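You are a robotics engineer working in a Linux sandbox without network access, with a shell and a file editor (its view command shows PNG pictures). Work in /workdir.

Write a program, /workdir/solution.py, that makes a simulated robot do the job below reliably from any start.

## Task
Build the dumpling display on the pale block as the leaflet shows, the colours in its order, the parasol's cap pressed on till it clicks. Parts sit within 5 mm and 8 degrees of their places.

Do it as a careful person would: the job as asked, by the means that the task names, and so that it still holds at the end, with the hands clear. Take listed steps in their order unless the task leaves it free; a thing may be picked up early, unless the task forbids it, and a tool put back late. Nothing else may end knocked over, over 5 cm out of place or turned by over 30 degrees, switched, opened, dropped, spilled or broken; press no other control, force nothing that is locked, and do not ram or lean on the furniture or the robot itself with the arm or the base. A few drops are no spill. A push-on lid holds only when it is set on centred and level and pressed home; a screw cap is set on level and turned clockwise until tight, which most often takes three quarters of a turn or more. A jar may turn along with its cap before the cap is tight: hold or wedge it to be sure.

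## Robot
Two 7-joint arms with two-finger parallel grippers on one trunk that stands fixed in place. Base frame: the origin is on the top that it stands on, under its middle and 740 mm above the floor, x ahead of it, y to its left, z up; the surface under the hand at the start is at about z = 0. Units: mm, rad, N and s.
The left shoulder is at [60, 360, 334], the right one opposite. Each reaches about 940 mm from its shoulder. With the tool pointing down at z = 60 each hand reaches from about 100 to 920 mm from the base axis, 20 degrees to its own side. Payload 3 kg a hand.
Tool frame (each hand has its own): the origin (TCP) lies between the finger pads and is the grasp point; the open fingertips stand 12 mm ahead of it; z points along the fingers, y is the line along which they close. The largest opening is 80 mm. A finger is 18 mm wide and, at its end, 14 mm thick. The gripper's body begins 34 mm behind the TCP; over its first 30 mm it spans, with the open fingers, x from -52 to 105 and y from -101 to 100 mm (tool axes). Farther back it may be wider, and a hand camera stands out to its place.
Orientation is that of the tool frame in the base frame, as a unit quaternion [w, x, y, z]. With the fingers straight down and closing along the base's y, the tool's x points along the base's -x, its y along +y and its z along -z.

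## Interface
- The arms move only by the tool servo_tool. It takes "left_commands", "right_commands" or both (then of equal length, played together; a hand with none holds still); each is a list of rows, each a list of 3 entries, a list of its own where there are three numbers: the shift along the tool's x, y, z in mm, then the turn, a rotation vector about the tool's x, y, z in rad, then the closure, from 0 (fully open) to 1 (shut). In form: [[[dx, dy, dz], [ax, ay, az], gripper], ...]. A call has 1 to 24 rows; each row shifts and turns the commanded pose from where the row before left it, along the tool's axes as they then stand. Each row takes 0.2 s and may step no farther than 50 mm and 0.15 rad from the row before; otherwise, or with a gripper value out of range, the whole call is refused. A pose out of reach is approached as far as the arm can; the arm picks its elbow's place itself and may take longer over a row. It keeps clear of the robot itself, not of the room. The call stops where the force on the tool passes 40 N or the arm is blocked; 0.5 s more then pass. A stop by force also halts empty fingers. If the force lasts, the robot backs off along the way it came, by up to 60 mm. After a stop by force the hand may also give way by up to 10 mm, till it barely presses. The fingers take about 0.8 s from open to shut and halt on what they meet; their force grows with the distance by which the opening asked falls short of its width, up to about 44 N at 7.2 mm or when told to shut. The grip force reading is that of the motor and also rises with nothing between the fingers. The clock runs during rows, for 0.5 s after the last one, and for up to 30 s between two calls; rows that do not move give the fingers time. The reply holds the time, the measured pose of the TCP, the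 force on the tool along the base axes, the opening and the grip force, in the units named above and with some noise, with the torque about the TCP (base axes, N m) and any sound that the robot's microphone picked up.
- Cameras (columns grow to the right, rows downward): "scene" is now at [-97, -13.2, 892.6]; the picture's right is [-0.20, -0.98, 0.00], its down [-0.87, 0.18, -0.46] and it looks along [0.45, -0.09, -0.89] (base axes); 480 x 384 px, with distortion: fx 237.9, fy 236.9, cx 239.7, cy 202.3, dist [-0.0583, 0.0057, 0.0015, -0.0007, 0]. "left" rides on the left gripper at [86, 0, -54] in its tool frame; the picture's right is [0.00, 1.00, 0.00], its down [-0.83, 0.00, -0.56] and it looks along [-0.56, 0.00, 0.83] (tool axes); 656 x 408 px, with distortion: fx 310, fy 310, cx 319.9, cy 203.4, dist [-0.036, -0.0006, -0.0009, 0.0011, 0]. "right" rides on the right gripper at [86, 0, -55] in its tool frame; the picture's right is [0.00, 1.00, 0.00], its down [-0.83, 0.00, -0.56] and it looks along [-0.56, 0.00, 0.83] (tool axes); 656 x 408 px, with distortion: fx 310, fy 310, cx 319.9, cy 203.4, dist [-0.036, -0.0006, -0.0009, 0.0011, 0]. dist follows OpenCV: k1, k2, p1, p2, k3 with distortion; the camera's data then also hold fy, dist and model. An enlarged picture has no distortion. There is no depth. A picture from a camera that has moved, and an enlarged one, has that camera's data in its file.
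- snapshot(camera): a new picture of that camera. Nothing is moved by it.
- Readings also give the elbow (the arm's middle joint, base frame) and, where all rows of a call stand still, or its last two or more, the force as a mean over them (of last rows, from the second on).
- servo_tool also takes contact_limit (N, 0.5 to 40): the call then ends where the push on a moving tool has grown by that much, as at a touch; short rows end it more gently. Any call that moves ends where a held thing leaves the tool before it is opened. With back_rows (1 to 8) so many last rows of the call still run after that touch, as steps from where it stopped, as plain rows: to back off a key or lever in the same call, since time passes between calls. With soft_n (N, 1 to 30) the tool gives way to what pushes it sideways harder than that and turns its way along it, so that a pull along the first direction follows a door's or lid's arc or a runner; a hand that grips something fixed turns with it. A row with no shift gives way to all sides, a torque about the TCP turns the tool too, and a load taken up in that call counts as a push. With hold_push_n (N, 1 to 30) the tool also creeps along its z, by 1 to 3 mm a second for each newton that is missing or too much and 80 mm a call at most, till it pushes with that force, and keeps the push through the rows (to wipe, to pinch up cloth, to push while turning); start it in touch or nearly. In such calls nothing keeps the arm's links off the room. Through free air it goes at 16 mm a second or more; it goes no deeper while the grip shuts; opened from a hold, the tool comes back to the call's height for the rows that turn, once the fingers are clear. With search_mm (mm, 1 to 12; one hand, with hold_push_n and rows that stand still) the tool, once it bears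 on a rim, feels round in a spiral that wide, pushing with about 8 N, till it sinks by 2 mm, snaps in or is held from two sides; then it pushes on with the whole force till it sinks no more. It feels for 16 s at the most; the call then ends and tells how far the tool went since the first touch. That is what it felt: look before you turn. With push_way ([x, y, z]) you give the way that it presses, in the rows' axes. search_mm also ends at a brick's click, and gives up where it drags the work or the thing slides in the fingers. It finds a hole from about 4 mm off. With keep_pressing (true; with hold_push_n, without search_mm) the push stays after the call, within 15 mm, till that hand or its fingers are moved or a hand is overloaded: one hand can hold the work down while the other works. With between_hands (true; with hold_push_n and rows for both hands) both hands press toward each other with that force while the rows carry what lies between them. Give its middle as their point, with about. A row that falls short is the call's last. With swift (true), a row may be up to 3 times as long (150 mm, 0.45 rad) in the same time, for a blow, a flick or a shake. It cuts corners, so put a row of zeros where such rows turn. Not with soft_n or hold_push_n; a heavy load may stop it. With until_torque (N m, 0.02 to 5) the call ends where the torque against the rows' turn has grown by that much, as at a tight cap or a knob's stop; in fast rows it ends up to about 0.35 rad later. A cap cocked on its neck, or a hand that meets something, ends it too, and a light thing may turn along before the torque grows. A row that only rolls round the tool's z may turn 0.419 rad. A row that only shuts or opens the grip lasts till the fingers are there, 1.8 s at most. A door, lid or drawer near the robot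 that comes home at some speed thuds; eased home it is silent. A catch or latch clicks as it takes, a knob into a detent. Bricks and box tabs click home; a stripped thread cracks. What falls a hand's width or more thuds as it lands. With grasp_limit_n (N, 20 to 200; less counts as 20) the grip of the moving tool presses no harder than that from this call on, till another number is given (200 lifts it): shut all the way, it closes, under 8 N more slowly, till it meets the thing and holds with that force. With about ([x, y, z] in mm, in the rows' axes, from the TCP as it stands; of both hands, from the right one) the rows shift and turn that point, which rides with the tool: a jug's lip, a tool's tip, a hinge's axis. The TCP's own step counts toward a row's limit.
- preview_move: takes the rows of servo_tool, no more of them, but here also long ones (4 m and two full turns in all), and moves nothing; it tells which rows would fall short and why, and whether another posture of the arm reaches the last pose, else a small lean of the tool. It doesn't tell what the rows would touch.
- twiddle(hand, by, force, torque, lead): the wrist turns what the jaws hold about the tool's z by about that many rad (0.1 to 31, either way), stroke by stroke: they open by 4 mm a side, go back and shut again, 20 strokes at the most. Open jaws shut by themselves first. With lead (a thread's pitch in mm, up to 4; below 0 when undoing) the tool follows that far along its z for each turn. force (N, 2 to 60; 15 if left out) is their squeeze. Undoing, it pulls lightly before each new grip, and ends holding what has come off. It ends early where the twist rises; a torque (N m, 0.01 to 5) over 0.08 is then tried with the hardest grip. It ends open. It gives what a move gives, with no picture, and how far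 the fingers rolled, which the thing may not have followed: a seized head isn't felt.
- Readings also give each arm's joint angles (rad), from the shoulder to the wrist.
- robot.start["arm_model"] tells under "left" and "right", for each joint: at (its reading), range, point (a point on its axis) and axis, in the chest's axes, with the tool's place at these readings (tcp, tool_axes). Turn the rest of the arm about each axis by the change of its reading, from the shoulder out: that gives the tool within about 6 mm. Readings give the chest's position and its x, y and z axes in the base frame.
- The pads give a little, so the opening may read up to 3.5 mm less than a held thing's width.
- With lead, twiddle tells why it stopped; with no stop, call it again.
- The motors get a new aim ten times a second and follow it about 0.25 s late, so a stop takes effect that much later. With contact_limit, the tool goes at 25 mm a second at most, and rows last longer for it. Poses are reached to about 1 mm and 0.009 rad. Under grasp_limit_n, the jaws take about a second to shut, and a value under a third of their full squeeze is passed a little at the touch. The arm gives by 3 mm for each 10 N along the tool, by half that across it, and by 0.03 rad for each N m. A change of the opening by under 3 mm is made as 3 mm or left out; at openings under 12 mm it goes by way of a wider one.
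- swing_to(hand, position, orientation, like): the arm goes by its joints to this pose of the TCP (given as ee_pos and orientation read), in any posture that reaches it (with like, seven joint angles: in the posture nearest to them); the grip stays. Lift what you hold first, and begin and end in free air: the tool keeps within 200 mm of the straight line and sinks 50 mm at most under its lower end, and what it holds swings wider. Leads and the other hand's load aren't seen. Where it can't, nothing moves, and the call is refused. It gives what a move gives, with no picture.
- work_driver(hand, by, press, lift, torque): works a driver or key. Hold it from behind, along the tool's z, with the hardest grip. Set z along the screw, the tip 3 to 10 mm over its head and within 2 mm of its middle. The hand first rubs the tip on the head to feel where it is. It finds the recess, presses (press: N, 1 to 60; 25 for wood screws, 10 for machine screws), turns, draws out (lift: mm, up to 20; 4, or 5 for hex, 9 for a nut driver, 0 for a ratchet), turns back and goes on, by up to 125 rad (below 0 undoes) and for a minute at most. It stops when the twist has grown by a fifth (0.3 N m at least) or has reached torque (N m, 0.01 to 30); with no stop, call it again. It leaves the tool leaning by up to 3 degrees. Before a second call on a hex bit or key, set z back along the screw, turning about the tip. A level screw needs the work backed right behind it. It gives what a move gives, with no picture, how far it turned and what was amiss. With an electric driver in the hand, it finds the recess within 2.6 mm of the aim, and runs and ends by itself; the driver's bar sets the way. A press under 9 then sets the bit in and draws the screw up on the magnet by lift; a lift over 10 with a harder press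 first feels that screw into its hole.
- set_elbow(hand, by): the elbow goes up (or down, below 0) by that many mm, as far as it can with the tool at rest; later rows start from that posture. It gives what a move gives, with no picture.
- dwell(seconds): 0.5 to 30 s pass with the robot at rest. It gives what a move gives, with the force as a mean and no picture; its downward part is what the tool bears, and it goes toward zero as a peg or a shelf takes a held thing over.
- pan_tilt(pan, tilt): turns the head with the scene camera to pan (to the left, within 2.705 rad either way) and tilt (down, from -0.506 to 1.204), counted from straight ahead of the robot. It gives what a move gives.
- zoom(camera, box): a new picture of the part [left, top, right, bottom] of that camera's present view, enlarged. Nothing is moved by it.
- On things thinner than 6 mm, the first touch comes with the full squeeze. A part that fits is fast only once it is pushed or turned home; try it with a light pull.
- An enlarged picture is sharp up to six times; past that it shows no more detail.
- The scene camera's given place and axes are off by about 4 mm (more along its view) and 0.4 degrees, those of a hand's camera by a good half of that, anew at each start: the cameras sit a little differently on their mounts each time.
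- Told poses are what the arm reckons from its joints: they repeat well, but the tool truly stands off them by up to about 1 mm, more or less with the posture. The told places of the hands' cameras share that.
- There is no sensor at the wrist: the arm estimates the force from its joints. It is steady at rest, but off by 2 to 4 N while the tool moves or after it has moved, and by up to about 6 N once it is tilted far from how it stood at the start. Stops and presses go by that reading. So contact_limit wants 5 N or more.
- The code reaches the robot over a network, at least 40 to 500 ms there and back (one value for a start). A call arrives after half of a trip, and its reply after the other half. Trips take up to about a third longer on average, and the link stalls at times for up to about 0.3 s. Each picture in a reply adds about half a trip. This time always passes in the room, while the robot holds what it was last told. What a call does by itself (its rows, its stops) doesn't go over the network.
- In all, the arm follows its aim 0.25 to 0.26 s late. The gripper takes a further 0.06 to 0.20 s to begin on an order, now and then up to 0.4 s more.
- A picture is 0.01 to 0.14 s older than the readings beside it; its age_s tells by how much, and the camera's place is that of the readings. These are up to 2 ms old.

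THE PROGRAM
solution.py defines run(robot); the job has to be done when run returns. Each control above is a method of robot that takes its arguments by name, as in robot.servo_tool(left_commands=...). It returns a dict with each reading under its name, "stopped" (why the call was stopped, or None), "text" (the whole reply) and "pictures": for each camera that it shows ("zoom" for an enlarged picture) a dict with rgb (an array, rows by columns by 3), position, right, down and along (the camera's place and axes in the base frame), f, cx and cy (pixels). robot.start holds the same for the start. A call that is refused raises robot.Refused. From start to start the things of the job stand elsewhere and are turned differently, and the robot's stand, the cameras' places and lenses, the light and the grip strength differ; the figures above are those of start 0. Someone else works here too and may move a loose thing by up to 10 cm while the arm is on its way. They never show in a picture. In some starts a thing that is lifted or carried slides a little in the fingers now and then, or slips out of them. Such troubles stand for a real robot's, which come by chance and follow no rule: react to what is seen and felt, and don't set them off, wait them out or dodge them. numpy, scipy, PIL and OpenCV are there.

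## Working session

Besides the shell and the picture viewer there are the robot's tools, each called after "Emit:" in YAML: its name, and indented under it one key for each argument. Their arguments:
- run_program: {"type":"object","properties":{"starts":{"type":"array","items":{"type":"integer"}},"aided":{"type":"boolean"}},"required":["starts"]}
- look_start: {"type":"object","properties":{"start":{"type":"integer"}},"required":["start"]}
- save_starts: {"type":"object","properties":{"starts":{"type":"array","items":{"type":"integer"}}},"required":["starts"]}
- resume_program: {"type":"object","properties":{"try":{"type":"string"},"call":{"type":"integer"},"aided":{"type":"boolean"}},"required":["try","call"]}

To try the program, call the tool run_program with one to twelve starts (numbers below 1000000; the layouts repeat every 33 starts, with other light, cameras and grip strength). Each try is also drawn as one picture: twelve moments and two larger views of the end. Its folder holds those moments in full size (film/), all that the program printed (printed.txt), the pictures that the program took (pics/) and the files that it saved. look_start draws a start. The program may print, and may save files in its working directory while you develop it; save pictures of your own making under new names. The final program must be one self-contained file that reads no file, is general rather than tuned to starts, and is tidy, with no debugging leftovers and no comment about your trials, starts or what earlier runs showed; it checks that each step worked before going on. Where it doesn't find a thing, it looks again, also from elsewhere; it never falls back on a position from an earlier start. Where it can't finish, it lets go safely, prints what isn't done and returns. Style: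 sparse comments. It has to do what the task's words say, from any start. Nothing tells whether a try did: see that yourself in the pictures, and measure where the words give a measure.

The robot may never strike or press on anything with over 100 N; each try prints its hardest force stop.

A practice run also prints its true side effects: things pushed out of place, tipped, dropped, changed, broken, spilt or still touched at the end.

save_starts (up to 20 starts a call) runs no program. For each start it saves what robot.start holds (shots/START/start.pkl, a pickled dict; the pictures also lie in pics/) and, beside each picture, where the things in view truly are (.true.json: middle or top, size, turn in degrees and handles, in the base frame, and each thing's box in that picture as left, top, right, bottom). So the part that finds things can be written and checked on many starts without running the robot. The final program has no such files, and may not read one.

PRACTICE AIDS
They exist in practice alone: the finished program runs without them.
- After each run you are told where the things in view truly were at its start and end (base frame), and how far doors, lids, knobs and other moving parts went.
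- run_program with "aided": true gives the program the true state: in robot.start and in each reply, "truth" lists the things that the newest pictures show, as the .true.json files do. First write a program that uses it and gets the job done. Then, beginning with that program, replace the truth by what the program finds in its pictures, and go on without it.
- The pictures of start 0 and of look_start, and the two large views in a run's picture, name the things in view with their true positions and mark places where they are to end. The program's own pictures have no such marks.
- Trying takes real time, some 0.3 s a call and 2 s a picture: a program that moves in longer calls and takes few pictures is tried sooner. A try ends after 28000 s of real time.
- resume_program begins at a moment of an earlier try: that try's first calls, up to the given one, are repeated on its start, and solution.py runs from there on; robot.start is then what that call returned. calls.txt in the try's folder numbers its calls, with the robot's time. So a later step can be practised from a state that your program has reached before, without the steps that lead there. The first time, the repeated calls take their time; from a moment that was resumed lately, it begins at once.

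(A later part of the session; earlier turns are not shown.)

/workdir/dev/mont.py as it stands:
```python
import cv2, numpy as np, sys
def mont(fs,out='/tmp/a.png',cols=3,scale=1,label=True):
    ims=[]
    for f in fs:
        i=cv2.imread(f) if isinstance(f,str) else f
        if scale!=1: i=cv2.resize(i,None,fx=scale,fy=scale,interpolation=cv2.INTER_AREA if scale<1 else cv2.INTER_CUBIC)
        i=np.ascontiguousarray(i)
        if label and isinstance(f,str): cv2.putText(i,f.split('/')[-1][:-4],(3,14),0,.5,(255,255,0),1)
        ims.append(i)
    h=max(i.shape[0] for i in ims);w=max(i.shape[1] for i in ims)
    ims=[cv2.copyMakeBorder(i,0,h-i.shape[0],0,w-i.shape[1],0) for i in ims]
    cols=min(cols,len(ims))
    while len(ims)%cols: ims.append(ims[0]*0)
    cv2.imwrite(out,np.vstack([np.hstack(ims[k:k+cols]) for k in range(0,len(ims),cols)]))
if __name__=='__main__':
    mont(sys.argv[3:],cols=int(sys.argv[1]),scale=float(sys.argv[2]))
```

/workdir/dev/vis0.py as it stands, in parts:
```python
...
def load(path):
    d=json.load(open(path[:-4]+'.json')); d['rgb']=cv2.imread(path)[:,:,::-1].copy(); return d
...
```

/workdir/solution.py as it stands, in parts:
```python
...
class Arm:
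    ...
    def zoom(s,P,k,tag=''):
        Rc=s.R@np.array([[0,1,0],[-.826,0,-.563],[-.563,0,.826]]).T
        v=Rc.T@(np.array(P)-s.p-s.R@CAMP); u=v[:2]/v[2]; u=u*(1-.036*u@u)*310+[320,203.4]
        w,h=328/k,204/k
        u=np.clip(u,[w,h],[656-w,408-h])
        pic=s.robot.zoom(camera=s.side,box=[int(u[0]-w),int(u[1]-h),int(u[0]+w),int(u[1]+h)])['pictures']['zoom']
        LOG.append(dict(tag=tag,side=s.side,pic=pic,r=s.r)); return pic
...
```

```bash
mkdir -p /workdir/dev/src; cd /workdir/dev/src
cat > a_geom.py <<'E'
"""Builds the dumpling display: sticks, dumplings, sign, pole, canopy and cap.

Lengths are in mm. Poses are 4 x 4 matrices in the base frame unless named otherwise.
"""
import itertools

import cv2
import numpy as np
from numpy.linalg import inv, norm
from scipy.optimize import linear_sum_assignment
from scipy.spatial.distance import cdist
from scipy.spatial.transform import Rotation

X, Y, Z = np.eye(3)


class Trouble(Exception):
    """A step did not work."""


# ---------------------------------------------------------------- geometry

def unit(v):
    return v / np.maximum(norm(v, axis=-1, keepdims=True), 1e-9)


def pose(position=(0, 0, 0), rotvec=(0, 0, 0)):
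    position, rotvec = np.broadcast_arrays(np.array(position, float), np.array(rotvec, float))
    T = np.zeros(position.shape[:-1] + (4, 4))
    T[..., :3, :3] = Rotation.from_rotvec(rotvec.copy()).as_matrix()
    T[..., :3, 3] = position
    T[..., 3, 3] = 1
    return T


def shift(x=0, y=0, z=0):
    return pose((x, y, z))


def spin(axis, degrees):
    return pose(rotvec=axis * np.radians(degrees))


def spot(T):
    return T[..., :3, 3]


def rotvec_of(T):
    return Rotation.from_matrix(T[..., :3, :3]).as_rotvec()


def heading(T):
    return np.degrees(np.arctan2(T[1, 0], T[0, 0]))


def angle(a, b):
    return np.degrees(np.arccos(np.clip((unit(a) * unit(b)).sum(-1), -1, 1)))


def apply(T, points):
    return np.asarray(points, float) @ np.swapaxes(T[..., :3, :3], -1, -2) + (
        T[..., None, :3, 3] if T.ndim > 2 else T[:3, 3])


def blend(A, B, share):
    step = inv(A) @ B
    return A @ pose(np.multiply.outer(share, spot(step)), np.multiply.outer(share, rotvec_of(step)))


def tool_pose(position, yaw=0, lean=0):
    """Fingers down, camera toward the robot; a lean above 0 lowers the camera."""
    return pose(position) @ spin(Z, yaw) @ spin(Y, 180 - lean)


def box(T, width, depth, low, high):
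    return T @ shift(z=(low + high) / 2), np.array([width, depth, high - low]) / 2


def drum(T, radius, low, high):
    return T @ shift(z=(low + high) / 2), np.array([radius, (high - low) / 2])


def balls(low, high, radius):
    """Balls (x, y, z, radius) that fill a box."""
    axes = [np.linspace(a + radius, b - radius, int(np.ceil((b - a - 2 * radius) / (1.5 * radius))) + 1)
            for a, b in zip(low, high)]
    return np.array([[*centre, radius] for centre in itertools.product(*axes)])


def carry(T, spheres):
    centres = apply(T, spheres[:, :3])
    return np.concatenate([centres, np.broadcast_to(spheres[:, 3:], centres.shape[:-1] + (1,))], -1)


ROOMY = 30.0


def clearance(spheres, solids):
    """The least gap, up to ROOMY, between each set of spheres and the boxes and drums."""
    flat = spheres.reshape(-1, 4)
    centres, radii = flat[:, :3].T.copy(), flat[:, 3].copy()
    least = np.full(len(flat), ROOMY)
    for T, half in solids:
        top = T[2, 3] + (np.abs(T[2, :3]) @ half[[0, -2, -1]])
        near = np.flatnonzero(centres[2] - radii < top + ROOMY)
        d = np.abs(T[:3, :3].T @ (centres[:, near] - T[:3, 3:]))
        if len(half) == 2:
            d = np.stack([np.hypot(d[0], d[1]), d[2]])
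        d -= half[:, None]
        gap = np.sqrt((np.maximum(d, 0) ** 2).sum(0)) + np.minimum(d.max(0), 0) - radii[near]
        least[near] = np.minimum(least[near], gap)
    return least.reshape(spheres.shape[:-1]).min(-1)


E
cat > c_arm.py <<'E'
# ---------------------------------------------------------------- arms

HAND = np.vstack([
    balls((-21, -101, -52), (21, 101, -34), 9), balls((-24, -103, -100), (24, 103, -50), 24),
    balls((-52, -18, -88), (-32, 18, -50), 10), balls((-28, -103, -152), (28, 103, -96), 28),
    [[88, 0, -56, 21], [64, 0, -70, 11], [48, 0, -77, 11], [32, 0, -85, 11]],
    [[0, 0, -122, 46], [0, 0, -160, 46]]])
FINGER = np.array([[-2.5, 7, 5, 7], [2.5, 7, 5, 7], [-2.5, 8, -4, 7.5], [2.5, 8, -4, 7.5],
                   [0, 13, -15, 9.5], [0, 17, -27, 10.5]])
HOVER_STEP = 45


def hand_spheres(opening):
    finger = FINGER + [0, opening / 2, 0, 0]
    return np.vstack([HAND, finger, finger * [1, -1, 1, 1]])


class Arm:
    """One arm: its model, its readings and its moves."""

    def __init__(self, robot, side):
        self.robot, self.side = robot, side
        model = robot.start["arm_model"][side]
        chest = pose(robot.start["chest position"])
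        chest[:3, :3] = np.transpose(robot.start["chest axes"])
        self.home = np.array(model["at"])
        self.low, self.high = np.transpose(model["range"])
        self.points = apply(chest, model["point"])
        self.axes = unit(np.array(model["axis"]) @ chest[:3, :3].T)
        self.skews = np.cross(np.eye(3), self.axes[:, None])
        self.tool = chest @ pose(model["tcp"], Rotation.from_matrix(np.transpose(model["tool_axes"])).as_rotvec())
        self.shoulder = self.points[1]
        self.bodies = self.link_spheres()
        self.mount = np.zeros(6)
        self.closure = 0.0
        self.held = self.in_hand = None
        self.read(robot.start)

    def link_spheres(self):
        p, a = self.points, self.axes
        forearm = a[4] * ((p[4] - p[3]) @ a[4])
        across = [-1, 0, 1]
        spheres = {
            0: [[*(p[1] - Z * down), 60] for down in (60, 110, 160)] + [[*(p[1] + a[1] * 68 * s), 60] for s in across],
            2: [[*(p[1] + (p[2] - p[1]) * s), 62] for s in (.3, .5, .7, .85)]
            + [[*(p[3] + a[3] * 55 * s), 60] for s in across],
            4: [[*(p[4] - forearm * s), 60] for s in (.85, .7, .55, .4)]
            + [[*(p[4] - forearm * s + a[5] * 70 * t), 56] for s in (0, .2) for t in across],
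            5: [[*(p[6] + unit(p[6] - spot(self.tool)) * up), 48] for up in (75, 105, 140)]}
        return {link: np.array(rows) for link, rows in spheres.items()}

    def links(self, q):
        turn = (q - self.home)[..., None, None]
        R = np.eye(3) + np.sin(turn) * self.skews + (1 - np.cos(turn)) * (self.skews @ self.skews)
        T = np.zeros(q.shape + (4, 4))
        T[..., :3, :3] = R
        T[..., :3, 3] = self.points - (R @ self.points[..., None])[..., 0]
        T[..., 3, 3] = 1
        for j in range(1, 7):
            T[..., j, :, :] = T[..., j - 1, :, :] @ T[..., j, :, :]
        return T

    def tcp(self, q):
        return self.links(q)[..., 6, :, :] @ self.tool

    def spheres(self, q, links=(0, 2, 4, 5)):
        T = self.links(q)
        return np.concatenate([carry(T[..., j, :, :], self.bodies[j]) for j in links], -2)

    def solve(self, goals, q, steps):
        """Least joint motion from the postures q to the goals; also tells which got there."""
        for _ in range(steps):
            T = self.links(q)
            tool = T[:, 6] @ self.tool
            axes = (T[..., :3, :3] @ self.axes[..., None])[..., 0]
            points = (T[..., :3, :3] @ self.points[..., None])[..., 0] + spot(T)
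            J = np.concatenate([np.cross(axes, spot(tool)[:, None] - points) / 300, axes], -1)
            error = np.hstack([(spot(goals) - spot(tool)) / 300, rotvec_of(goals @ inv(tool))])
            step = (J @ np.linalg.solve(J.transpose(0, 2, 1) @ J + 1e-3 * np.eye(6), error[..., None]))[..., 0]
            q = np.clip(q + step / np.maximum(1, 2 * np.abs(step).max(1, keepdims=True)), self.low, self.high)
        return q, norm(error, axis=1) < 3e-3

    def slack(self, q):
        return np.minimum(q - self.low, self.high - q).min(-1)

    def seeds(self, goals):
        """Postures to solve from: elbow up or swung to a side, wrist turned various ways."""
        wrist = spot(goals) - 200 * goals[:, :3, 2] - self.shoulder
        bearing = np.arctan2(wrist[:, 1], wrist[:, 0]) * np.sign(self.axes[0, 2])
        styles = [[0, 0, 0, 2.2, 0, 1, roll] for roll in (-2.4, -.8, .8)]
        styles += [[s * .6, .3, -s * .6, 2.2, s * t, 1.2, roll] for s in (-1, 1) for t in (-1, 1) for roll in (-2, .4)]
        return np.array(styles) + bearing[:, None, None] * np.eye(7)[0]

    def read(self, reply):
        w, x, y, z = reply[self.side + "_orientation"]
        self.pose = pose(reply[self.side + "_ee_pos"], Rotation.from_quat([x, y, z, w]).as_rotvec())
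        self.q = np.array(reply[self.side + "_joint angles"])
        self.width = reply[self.side + "_gripper_width"]
        self.force = np.array(reply[self.side + "_contact_force"])
        self.reply = reply
        return reply

    def servo(self, rows, **options):
        rows = [[list(map(float, step)), list(map(float, turn)), self.closure] for step, turn in rows]
        return self.read(self.robot.servo_tool(**{self.side + "_commands": rows}, **options))

    def slide(self, *goals, step=HOVER_STEP, **options):
        """Goes straight through the goals; tells whether it was stopped on the way."""
        path = [self.pose]
        for goal in goals:
            way = inv(path[-1]) @ goal
            count = int(max(norm(spot(way)) / step, norm(rotvec_of(way)) / .13)) + 1
            path += list(blend(path[-1], goal, np.arange(1, count + 1) / count))
        steps = inv(path[:-1]) @ np.array(path[1:])
        rows = list(zip(spot(steps), rotvec_of(steps)))
        return any(self.servo(rows[i:i + 24], **options)["stopped"] for i in range(0, len(rows), 24))

    def settle(self, goal, point=(0, 0, 0), within=.3):
        """Brings a point of the tool frame level over where the goal has it."""
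        self.slide(goal, step=25)
        for _ in range(4):
            miss = (apply(goal, point) - apply(self.pose, point)) * [1, 1, 0]
            if norm(miss) < within:
                break
            self.slide(pose(miss * .8) @ self.pose)

    def open(self, width):
        self.closure = float(np.clip(1 - width / 80, 0, 1))
        self.servo([(np.zeros(3), np.zeros(3))])

    def swing(self, goal, q):
        x, y, z, w = Rotation.from_matrix(goal[:3, :3]).as_quat().tolist()
        reply = self.robot.swing_to(hand=self.side, position=spot(goal).tolist(),
                                    orientation=[w, x, y, z], like=q.tolist())
        return self.read(reply)["stopped"]


E
cd /workdir; cat > dev/rec.py <<'E'


# ---- dev only
import pickle, time
class Rec:
    def __init__(s, robot):
        s.robot = robot; s.start = robot.start; s.Refused = robot.Refused; s.log = []; s.t0 = time.time()
    def __getattr__(s, name):
        def call(**kw):
            t = time.time()
            try:
                r = getattr(s.robot, name)(**kw)
            except s.robot.Refused as e:
                s.log.append((name, kw, str(e), time.time() - t)); raise
            c = dict(r); c['pictures'] = {k: dict(v, rgb=cv2.imencode('.png', v['rgb'])[1]) for k, v in r.get('pictures', {}).items()}
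            s.log.append((name, kw, c, time.time() - t))
            return r
        return call
    def save(s):
        pickle.dump((s.start, s.log), open('log.pkl', 'wb'))
        print('calls', len(s.log), 'real', round(time.time() - s.t0), 'in calls', round(sum(l[3] for l in s.log)))
E
cat > dev/probe1.py <<'E'
np.set_printoptions(precision=1,suppress=True)
def run(robot):
    r=Rec(robot)
    try: go(r)
    finally: r.save()
def say(a,tag):
    print(len(a.robot.log),tag,'t',a.reply['t'],spot(a.pose),'w',a.width,'F',a.force,a.reply['stopped'] or '')
def sw(a,goal):
    S=np.vstack([a.q[None],a.seeds(goal[None])[0]]); q,ok=a.solve(np.tile(goal,(len(S),1,1)),S,25)
    c=np.where(ok&(a.slack(q)>.08),np.abs(q-a.q).max(1)+abs(q[:,2])*2,99); 
    assert c.min()<99
    a.swing(goal,q[c.argmin()]); say(a,'swing')
def shot(a,box=None):
    a.robot.snapshot(camera=a.side)
    if box: a.robot.zoom(camera=a.side,box=box)
def go(r):
    L,R=Arm(r,'left'),Arm(r,'right')
    for pan,tilt in ((1.2,.3),(0,-.3),(-1.2,.2)):
        r.pan_tilt(pan=pan,tilt=tilt); r.snapshot(camera='scene')
    r.pan_tilt(pan=-.15,tilt=1.06)
    sw(L,tool_pose((430,400,620)))
    block=shift(360,-95)@spin(Z,-90)
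    R.open(24)
    for k,c in enumerate([(372,-378),(379,-422.3)]):
        St=shift(c[0],c[1],85)@spin(Z,-81)@spin(X,1.6)@shift(z=-75)
        G=tool_pose(apply(St,[0,0,131]),9)
        sw(R,shift(z=100)@G); shot(R,[220,100,420,300])
        R.slide(shift(z=30)@G); R.settle(shift(z=28)@G); R.slide(G,step=8,contact_limit=10); say(R,'down')
        R.open(0); say(R,'shut'); shot(R)
        inh=inv(R.pose)@St
        R.slide(shift(z=30)@R.pose,step=5); say(R,'out')
        R.slide(shift(z=150)@R.pose); say(R,'up'); shot(R)
        D=block@shift((-88,-33)[k],0,10)@inv(inh)
        sw(R,shift(z=190)@D); R.slide(shift(z=35)@D); shot(R,[260,110,380,190])
        R.settle(shift(z=26)@D,spot(inh)); say(R,'over'); shot(R,[260,110,380,190])
        R.slide(shift(z=-6)@D,step=2,contact_limit=8); say(R,'in'); print(R.reply['text'][-400:]); print('foot',apply(R.pose,spot(inh)))
        shot(R,[260,110,380,190])
        R.open(24); say(R,'open')
        R.slide(shift(z=80)@R.pose); shot(R,[220,100,420,300])
        R.slide(shift(z=60)@R.pose)
    sw(R,tool_pose((430,-380,620)))
    L.open(50)
    for k,(b,z) in enumerate([((354,257),129),((415,245),129),((402,184),137)]):
        G=tool_pose((*b,22),-40)
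        sw(L,shift(z=220)@G); L.slide(shift(z=90)@G); shot(L)
        L.slide(shift(z=25)@G); L.slide(G,step=8,contact_limit=10); say(L,'down')
        L.open(0); say(L,'shut')
        L.slide(shift(z=220)@G); shot(L)
        D=tool_pose((*apply(block,[-88,0,0])[:2],215),0)
        sw(L,shift(z=30)@D); L.slide(D); shot(L,[220,160,420,400])
        L.settle(shift(z=-30)@D); shot(L)
        L.slide(shift(z=z-215+2)@D,step=4,contact_limit=8); say(L,'thread'); shot(L)
        if L.reply['stopped']: break
        L.open(44); say(L,'open'); print(L.reply['text'][-200:])
        L.slide(D); shot(L); L.slide(shift(z=40)@D)
E
cat dev/src/a_geom.py dev/src/c_arm.py dev/rec.py dev/probe1.py > solution.py
python3 - <<'E'
import pickle,time,numpy as np
from solution import *
class Rb: start=pickle.load(open('shots/3/start.pkl','rb'))
for side in ('left','right'):
    a=Arm(Rb,side)
    print(a.tcp(a.q)-a.pose)
    G=np.array([tool_pose((400,0,200),y) for y in range(-180,180,30)]); S=a.seeds(G); t=time.time()
    q,ok=a.solve(np.repeat(G,S.shape[1],0),S.reshape(-1,7),20); print(time.time()-t, ok.reshape(S.shape[:2])*1, q.reshape(S.shape)[6])
    print(a.spheres(a.q).shape,hand_spheres(30).shape)
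E
```

```text
[[ 0.  -0.   0.   0.4]
 [-0.  -0.  -0.   0.2]
 [-0.  -0.   0.   0.7]
 [ 0.   0.   0.   0. ]]
0.023400545120239258 [[1 1 1 1 0 1 1 1 1 1 0]
 [1 1 1 1 1 1 1 1 1 1 1]
 [1 1 1 1 1 1 1 1 1 1 1]
 [1 1 1 1 1 1 1 1 1 1 1]
 [1 1 1 1 1 1 1 1 1 1 1]
 [1 1 1 1 1 1 1 1 1 1 1]
 [0 1 1 1 1 0 1 0 1 1 1]
 [0 1 1 1 1 0 1 0 1 1 1]
 [0 1 1 0 1 0 1 0 1 0 1]
 [0 0 0 0 0 0 0 0 0 0 0]
 [1 1 0 1 0 1 0 1 1 1 0]
 [1 1 0 1 0 1 1 1 1 1 0]] [[ 0.7  0.   0.2  2.4 -0.   0.7 -3.6]
 [ 0.8  0.  -0.   2.4  0.   0.7  0.8]
 [ 0.8  0.   0.   2.4  0.   0.7  0.8]
 [-0.   0.1  0.8  2.4 -0.1  0.7  0.9]
 [ 0.3  0.   0.5  2.4 -0.   0.7  0.8]
 [ 0.1  0.1  0.8  2.4 -0.1  0.8 -3.6]
 [ 0.1  0.1  0.7  2.4 -0.1  0.7  0.9]
 [ 2.5 -1.2 -1.5  2.3 -1.2  1.4 -3.6]
 [ 1.3  0.  -0.5  2.4  0.   0.7  0.8]
 [ 1.6  0.1 -0.7  2.4  0.1  0.7  0.8]
 [ 1.6  0.1 -0.8  2.4  0.1  0.7  0.8]]
(26, 4) (89, 4)
[[ 0.   0.   0.   0.4]
 [ 0.  -0.  -0.   0.3]
 [-0.  -0.   0.   0.9]
 [ 0.   0.   0.   0. ]]
0.022331953048706055 [[1 1 1 1 0 1 1 1 1 1 0]
 [1 1 0 1 0 1 1 1 1 1 0]
 [1 1 0 1 0 1 0 1 1 1 0]
 [0 0 0 0 0 0 0 0 0 0 0]
 [0 1 1 0 1 0 1 0 1 0 1]
 [0 1 1 1 1 0 1 0 1 1 1]
 [0 1 1 1 1 0 1 0 1 1 1]
 [1 1 1 1 1 1 1 1 1 1 1]
 [1 1 1 1 1 1 1 1 1 1 1]
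 [1 1 1 1 1 1 1 1 1 1 1]
 [1 1 1 1 1 1 1 1 1 1 1]
 [1 1 1 1 1 1 1 1 1 1 1]] [[ 0.7  0.   0.2  2.4 -0.   0.7 -3.6]
 [ 0.8  0.  -0.   2.4  0.   0.7  0.8]
 [ 0.8  0.   0.   2.4 -0.   0.7  0.8]
 [-0.   0.1  0.8  2.4 -0.1  0.7  0.9]
 [ 0.3  0.   0.5  2.4 -0.   0.7  0.8]
 [ 0.1  0.1  0.8  2.4 -0.1  0.8 -3.6]
 [ 0.1  0.1  0.7  2.4 -0.1  0.7  0.9]
 [ 2.5 -1.2 -1.5  2.3 -1.2  1.4 -3.6]
 [ 1.3  0.  -0.5  2.4  0.   0.7  0.8]
 [ 1.6  0.1 -0.7  2.4  0.1  0.7  0.8]
 [ 1.6  0.1 -0.8  2.4  0.1  0.7  0.8]]
(26, 4) (89, 4)
```

Emit:
run_program:
  starts: [3]

```text
start 3: the program ran to its end; ended at 126 s after 139 calls; force stops 0; side effects: dd ball22 is still touched; picture: runs/012_start3/film.png
truly, at the start (base frame, mm): bamboo stick middle [372.0, -378.0, 85.0], turned -81.0 degrees; bamboo stick middle [379.0, -422.0, 85.0], turned -81.0 degrees; bamboo stick middle [386.0, -467.0, 85.0], turned -81.0 degrees; bamboo stick middle [393.0, -511.0, 85.0], turned -81.0 degrees; green dumpling middle [281.0, 209.0, 18.0], turned -102.0 degrees; white dumpling middle [415.0, 245.0, 18.0], turned -102.0 degrees; pink dumpling middle [245.0, 343.0, 18.0], turned -102.0 degrees; brown dumpling middle [341.0, 197.0, 18.0], turned -102.0 degrees; yellow dumpling middle [305.0, 331.0, 18.0], turned -102.0 degrees; green dumpling middle [366.0, 318.0, 18.0], turned -102.0 degrees; green dumpling middle [232.0, 282.0, 18.0], turned -102.0 degrees; white dumpling middle [354.0, 257.0, 18.0], turned -102.0 degrees; pink dumpling middle [402.0, 184.0, 18.0], turned -102.0 degrees; brown dumpling middle [220.0, 221.0, 18.0], turned -102.0 degrees; yellow dumpling middle [427.0, 306.0, 18.0], turned -102.0 degrees; green dumpling middle [293.0, 270.0, 18.0], turned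 -102.0 degrees
truly, at the end (base frame, mm): bamboo stick middle [360.0, -7.0, 85.0], turned -91.0 degrees; bamboo stick middle [360.0, -62.0, 85.0], turned -89.0 degrees; bamboo stick middle [386.0, -467.0, 85.0], turned -81.0 degrees; bamboo stick middle [392.0, -511.0, 85.0], turned -81.0 degrees; green dumpling middle [284.0, 212.0, 18.0], turned -101.0 degrees; white dumpling middle [361.0, -7.0, 108.0], turned -61.0 degrees; pink dumpling middle [246.0, 345.0, 18.0], turned -101.0 degrees; brown dumpling middle [345.0, 200.0, 18.0], turned -101.0 degrees; yellow dumpling middle [307.0, 333.0, 18.0], turned -101.0 degrees; green dumpling middle [368.0, 322.0, 18.0], turned -101.0 degrees; green dumpling middle [235.0, 284.0, 18.0], turned -101.0 degrees; white dumpling middle [360.0, -7.0, 81.0], turned -57.0 degrees; pink dumpling middle [360.0, -8.0, 135.0], turned -59.0 degrees; brown dumpling middle [223.0, 223.0, 18.0], turned -101.0 degrees; yellow dumpling middle [429.0, 309.0, 18.0], turned -101.0 degrees; green dumpling middle [296.0, 273.0, 18.0], turned -101.0 degrees
0.5 -0.8] 
62 over t 55.0 [359.4 -62.4 166.6] w 3.2 F [-0.3  1.  -1.2] 
65 in t 56.9 [359.3 -62.1 161.3] w 3.2 F [ 0.6 -0.1  0.2] stopped in row 6 (right hand): the force on the tool changed by as much as was asked; the commanded pose now lies on the row's line, as far along as the tool got
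.745]
right_elbow: [106.9, -312.1, 653.9]
right joints allow a turn about the tool's z of: [1.222, -4.363]
chest position: [-0.0, -0.0, 334.2]
chest axes: [[1.0, 0.0, 0.0], [0.0, 1.0, 0.0], [0.0, 0.0, 1.0]]
head pan, tilt: [-0.152, 1.059]
stopped in row 6 (right hand): the force on the tool changed by as much as was asked; the commanded pose now lies on the row's line, as far along as the tool got
foot [359.8 -61.8  30.4]
68 open t 58.0 [359.3 -62.1 161.2] w 24.2 F [ 0.7 -0.3 -0.7] 
73 swing t 62.3 [ 429.6 -379.8  620.2] w 24.2 F [ 1.3 -0.4 -1.6] 
75 swing t 66.0 [353.7 256.8 241.8] w 50.0 F [ 0.4  0.1 -1.5] 
79 down t 69.7 [354.2 257.1  21.6] w 50.0 F [1.5 1.4 1. ] 
80 shut t 70.9 [354.2 257.1  21.7] w 29.7 F [1.6 1.6 1.1] 
83 swing t 75.0 [360.1  -7.4 245. ] w 29.7 F [ 2.3  1.9 -1.1] 
90 thread t 81.2 [360.3  -6.8 131.7] w 29.7 F [0.  1.4 0.2] 
92 open t 82.2 [360.3  -6.7 131.7] w 43.7 F [0.5 1.1 0.5] 
3.1]
left joints allow a turn about the tool's z of: [5.236, -1.222]
chest position: [-0.0, -0.0, 334.2]
chest axes: [[1.0, 0.0, 0.0], [0.0, 1.0, 0.0], [0.0, 0.0, 1.0]]
head pan, tilt: [-0.152, 1.059]
96 swing t 86.5 [414.9 245.5 241.8] w 43.7 F [ 1.3 -0.1 -0.3] 
100 down t 90.2 [414.7 244.9  21.2] w 43.7 F [ 1.  -0.4  0.1] 
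101 shut t 91.1 [414.6 244.9  21.3] w 29.5 F [ 1.  -0.2  0.2] 
104 swing t 95.4 [360.2  -7.3 245.4] w 29.5 F [ 1.4  1.2 -0.7] 
114 thread t 103.6 [360.2  -7.1 131. ] w 29.5 F [1.  0.  0.3] 
116 open t 104.9 [360.1  -7.1 131. ] w 43.5 F [0.9 0.1 0.4] 
2.9]
left joints allow a turn about the tool's z of: [5.236, -1.222]
chest position: [-0.0, -0.0, 334.2]
chest axes: [[1.0, 0.0, 0.0], [0.0, 1.0, 0.0], [0.0, 0.0, 1.0]]
head pan, tilt: [-0.152, 1.059]
120 swing t 108.9 [401.8 184.3 241.6] w 43.5 F [ 0.7 -0.6 -0.9] 
124 down t 112.5 [402.5 183.8  23.8] w 43.5 F [-2.2  1.6  5.9] 
125 shut t 114.2 [402.7 183.3  23.9] w 29.8 F [ 1.6 -0.1  5.2] 
128 swing t 118.1 [359.5  -7.  245.1] w 29.8 F [1.2 1.7 0.4] 
138 thread t 126.3 [360.9  -8.4 141.6] w 29.8 F [0.9 0.9 0.8] stopped in row 12 (left hand): the force on the tool changed by as much as was asked; the commanded pose now lies on the row's line, as far along as the tool got
calls 139 real 239 in calls 239
```

```bash
cd /workdir; head -22 runs/012_start3/printed.txt | cut -c1-200; ls runs/012_start3/pics/*.png | xargs -n1 basename | tr '\n' ' '; cd runs/012_start3/pics; python3 /workdir/dev/mont.py 3 1 $(ls *.png | sed -n 4,18p)
```

```text
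8 swing t 9.4 [429.9 400.  620.5] w 79.9 F [ 1.3 -0.1 -0.5] 
10 swing t 12.6 [ 370.1 -378.6  241. ] w 23.9 F [ 0.6  0.4 -0.9] 
18 down t 18.4 [ 371.1 -378.1  140.7] w 23.9 F [ 1.2 -0.1 -1. ] 
19 shut t 19.5 [ 370.4 -378.2  140.9] w 3.2 F [ 1.8  0.4 -0.8] 
21 out t 21.6 [ 370.9 -378.3  171.4] w 3.2 F [ 1.8  0.5 -0.7] 
22 up t 22.9 [ 370.5 -378.2  320.7] w 3.2 F [ 1.3  0.8 -2.3] 
24 swing t 26.0 [360.3  -6.9 330.9] w 3.2 F [ 1.3  0.3 -1.8] 
32 over t 32.0 [360.6  -7.3 166.9] w 3.2 F [ 2.8 -0.3 -0.9] 
35 in t 33.9 [360.3  -6.9 161. ] w 3.2 F [ 1.9  0.  -1.5] stopped in row 6 (right hand): the force on the tool changed by as much as was asked; the commanded pose now lies on the row's line, as far al
.833]
right_elbow: [123.9, -285.9, 644.9]
right joints allow a turn about the tool's z of: [1.222, -4.363]
chest position: [-0.0, -0.0, 334.2]
chest axes: [[1.0, 0.0, 0.0], [0.0, 1.0, 0.0], [0.0, 0.0, 1.0]]
head pan, tilt: [-0.152, 1.059]
stopped in row 6 (right hand): the force on the tool changed by as much as was asked; the commanded pose now lies on the row's line, as far along as the tool got
foot [359.8  -6.3  30.1]
38 open t 35.0 [360.   -7.8 161.3] w 24.2 F [ 2.1 -0.4 -2. ] 
43 swing t 39.5 [ 377.4 -422.8  241.4] w 24.2 F [ 0.7  0.5 -1.5] 
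48 down t 43.0 [ 377.  -422.2  141.1] w 24.2 F [ 2.5 -0.1  0.2] 
49 shut t 44.0 [ 376.8 -423.   140.9] w 3.2 F [ 2.6  0.  -0.2] 
51 out t 46.0 [ 376.7 -423.1  171.2] w 3.2 F [ 2.   0.5 -2.2] 
000_left.png 000_right.png 000_scene.png 002_scene.png 004_scene.png 006_scene.png 012_right.png 013_zoom.png 022_right.png 025_right.png 029_right.png 030_zoom.png 037_right.png 038_zoom.png 040_right.png 041_zoom.png 044_right.png 045_zoom.png 049_right.png 050_zoom.png 056_right.png 059_right.png 063_right.png 064_zoom.png 071_right.png 072_zoom.png 074_right.png 075_zoom.png 078_right.png 079_zoom.png 087_left.png 093_left.png 096_left.png 097_zoom.png 101_left.png 103_left.png 107_left.png 111_left.png 117_left.png 121_left.png 122_zoom.png 128_left.png 131_left.png 134_left.png 139_left.png 144_left.png 148_left.png 149_zoom.png 155_left.png 158_left.png 
```

View /tmp/a.png

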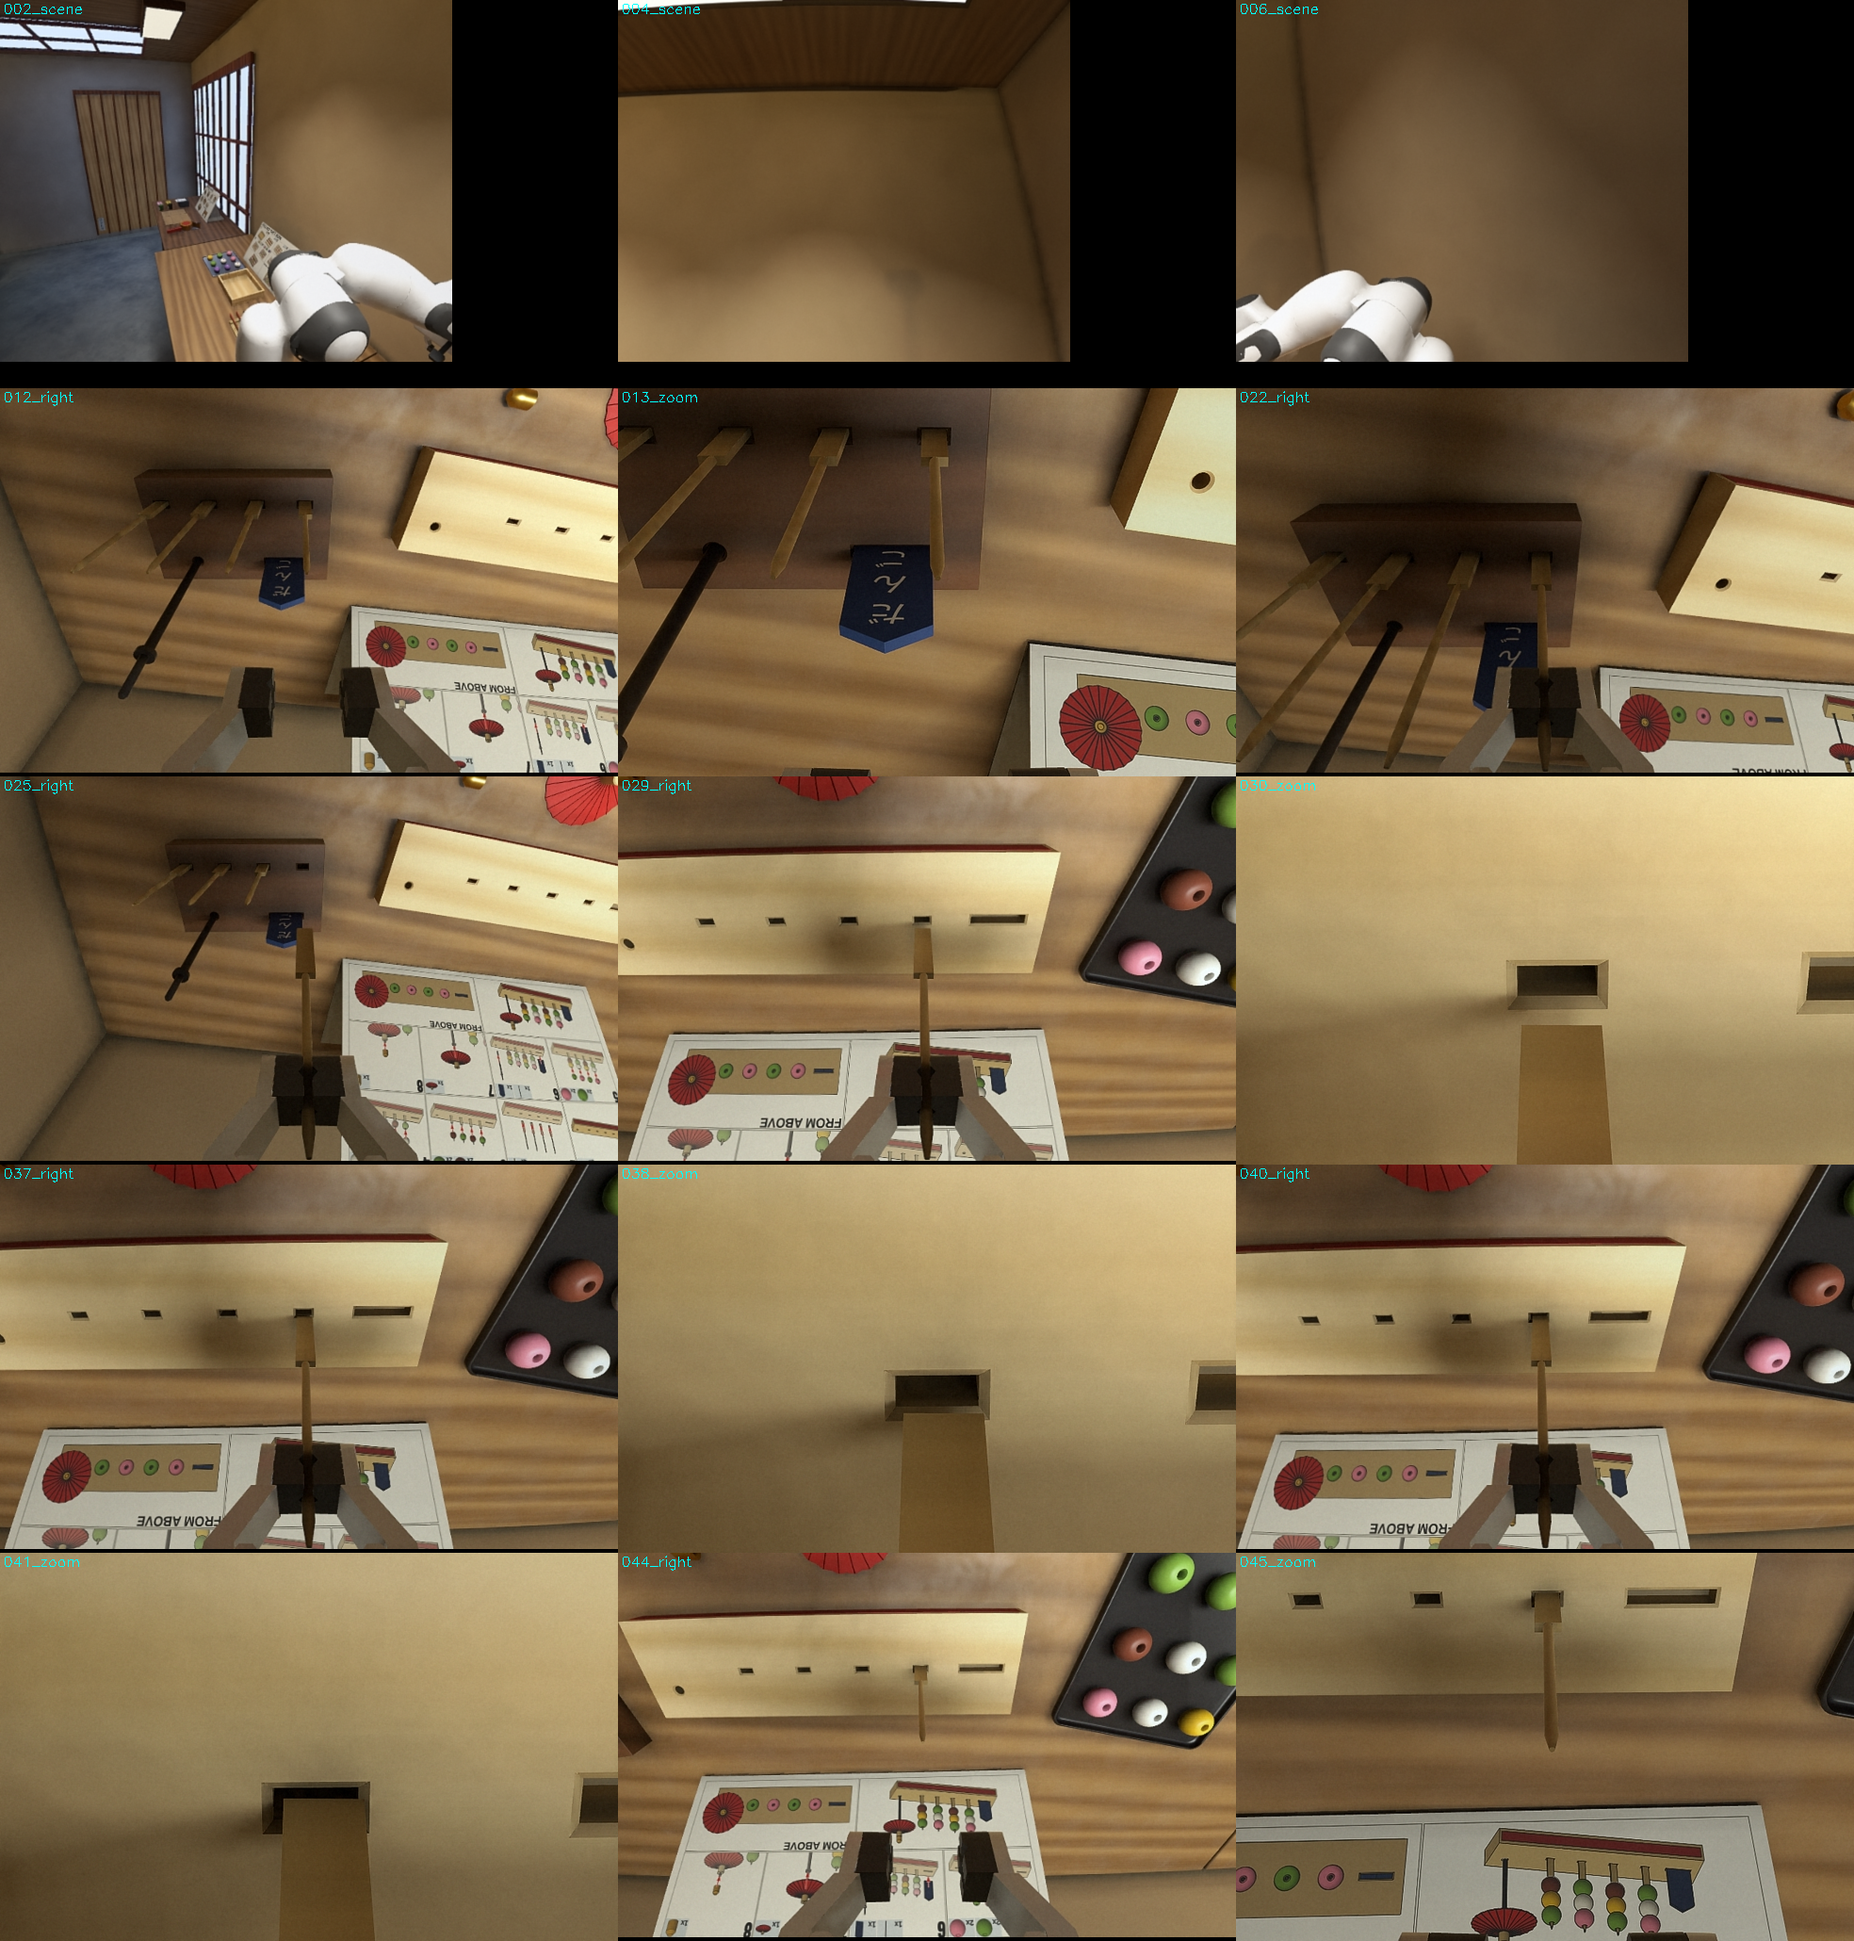

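```bash
cd /workdir/runs/012_start3/pics; python3 /workdir/dev/mont.py 3 .95 087_left.png 096_left.png 097_zoom.png 101_left.png 103_left.png 107_left.png 121_left.png 139_left.png 148_left.png 149_zoom.png 155_left.png 158_left.png; cd /workdir; python3 - <<'E'
import pickle,numpy as np,collections
s,log=pickle.load(open('runs/012_start3/log.pkl','rb'))
d=collections.defaultdict(list);t0=0
for n,k,r,t in log:
    ts=r.get('t',t0); d[n].append((t,ts-t0)); t0=ts
for n,v in d.items(): print(n,len(v),np.sum(v,0))
for i in range(24,35):
    n,k,r,t=log[i]
    if n=='servo_tool': print(np.round(np.sum([x[0] for x in k['right_commands']],0),2),r['right_ee_pos'],r['right_orientation'],r['right_contact_force'])
print(log[91][2]['text'])
E
```

```text
pan_tilt 4 [5.90300012 7.6       ]
snapshot 34 [43.67965364  0.        ]
swing_to 12 [40.82549 28.7    ]
servo_tool 76 [137.21273851  90.        ]
zoom 13 [11.27133441  0.        ]
[ -2.72  -0.75 154.95] [359.4, -6.9, 176.1] [-0.009, 0.002, 1.0, 0.002] [1.3, 0.3, -1.1]
[-0.72 -0.08  9.17] [360.6, -7.1, 167.0] [-0.01, 0.002, 1.0, 0.004] [2.4, 1.0, -0.3]
[ 0.46 -0.16  0.01] [359.8, -7.0, 166.8] [-0.01, 0.002, 1.0, 0.005] [2.7, 1.1, -0.4]
[-0.18 -0.44 -0.01] [359.8, -7.1, 166.8] [-0.01, 0.002, 1.0, 0.005] [2.4, 1.1, -0.6]
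[-0.18 -0.36 -0.01] [359.6, -8.1, 167.0] [-0.01, 0.002, 1.0, 0.005] [2.6, 0.6, -0.8]
[-0.33  0.44 -0.  ] [360.6, -7.3, 166.9] [-0.01, 0.002, 1.0, 0.005] [2.8, -0.3, -0.9]
[2.000e-02 1.000e-01 3.199e+01] [360.3, -6.9, 161.0] [-0.012, 0.003, 1.0, 0.005] [1.9, 0.0, -1.5]
t: 82.2
left_ee_pos: [360.3, -6.7, 131.7]
left_orientation: [-0.001, -0.003, 1.0, -0.001]
left_contact_force: [0.5, 1.1, 0.5]
left_mean force: [0.37, 1.24, 0.45]
left_wrist_torque: [-0.04, -0.12, 0.07]
left_gripper_width: 43.7
left_grip_force: 0.0
left_joint angles: [0.826, 0.147, 0.058, 2.489, -0.012, 0.506, 0.901]
left_elbow: [143.0, 263.0, 635.1]
right_ee_pos: [429.8, -380.0, 620.0]
right_orientation: [0.001, -0.003, 1.0, 0.0]
right_contact_force: [2.5, 0.4, -0.9]
right_mean force: [2.4, 0.28, -0.88]
right_wrist_torque: [-0.11, 0.24, 0.04]
right_gripper_width: 24.2
right_grip_force: 0.1
right_joint angles: [-0.117, -0.473, 0.042, 1.796, 0.019, 1.817, -0.08]
right_elbow: [-9.0, -348.3, 653.1]
left joints allow a turn about the tool's z of: [5.236, -1.222]
chest position: [-0.0, -0.0, 334.2]
chest axes: [[1.0, 0.0, 0.0], [0.0, 1.0, 0.0], [0.0, 0.0, 1.0]]
head pan, tilt: [-0.152, 1.059]
```

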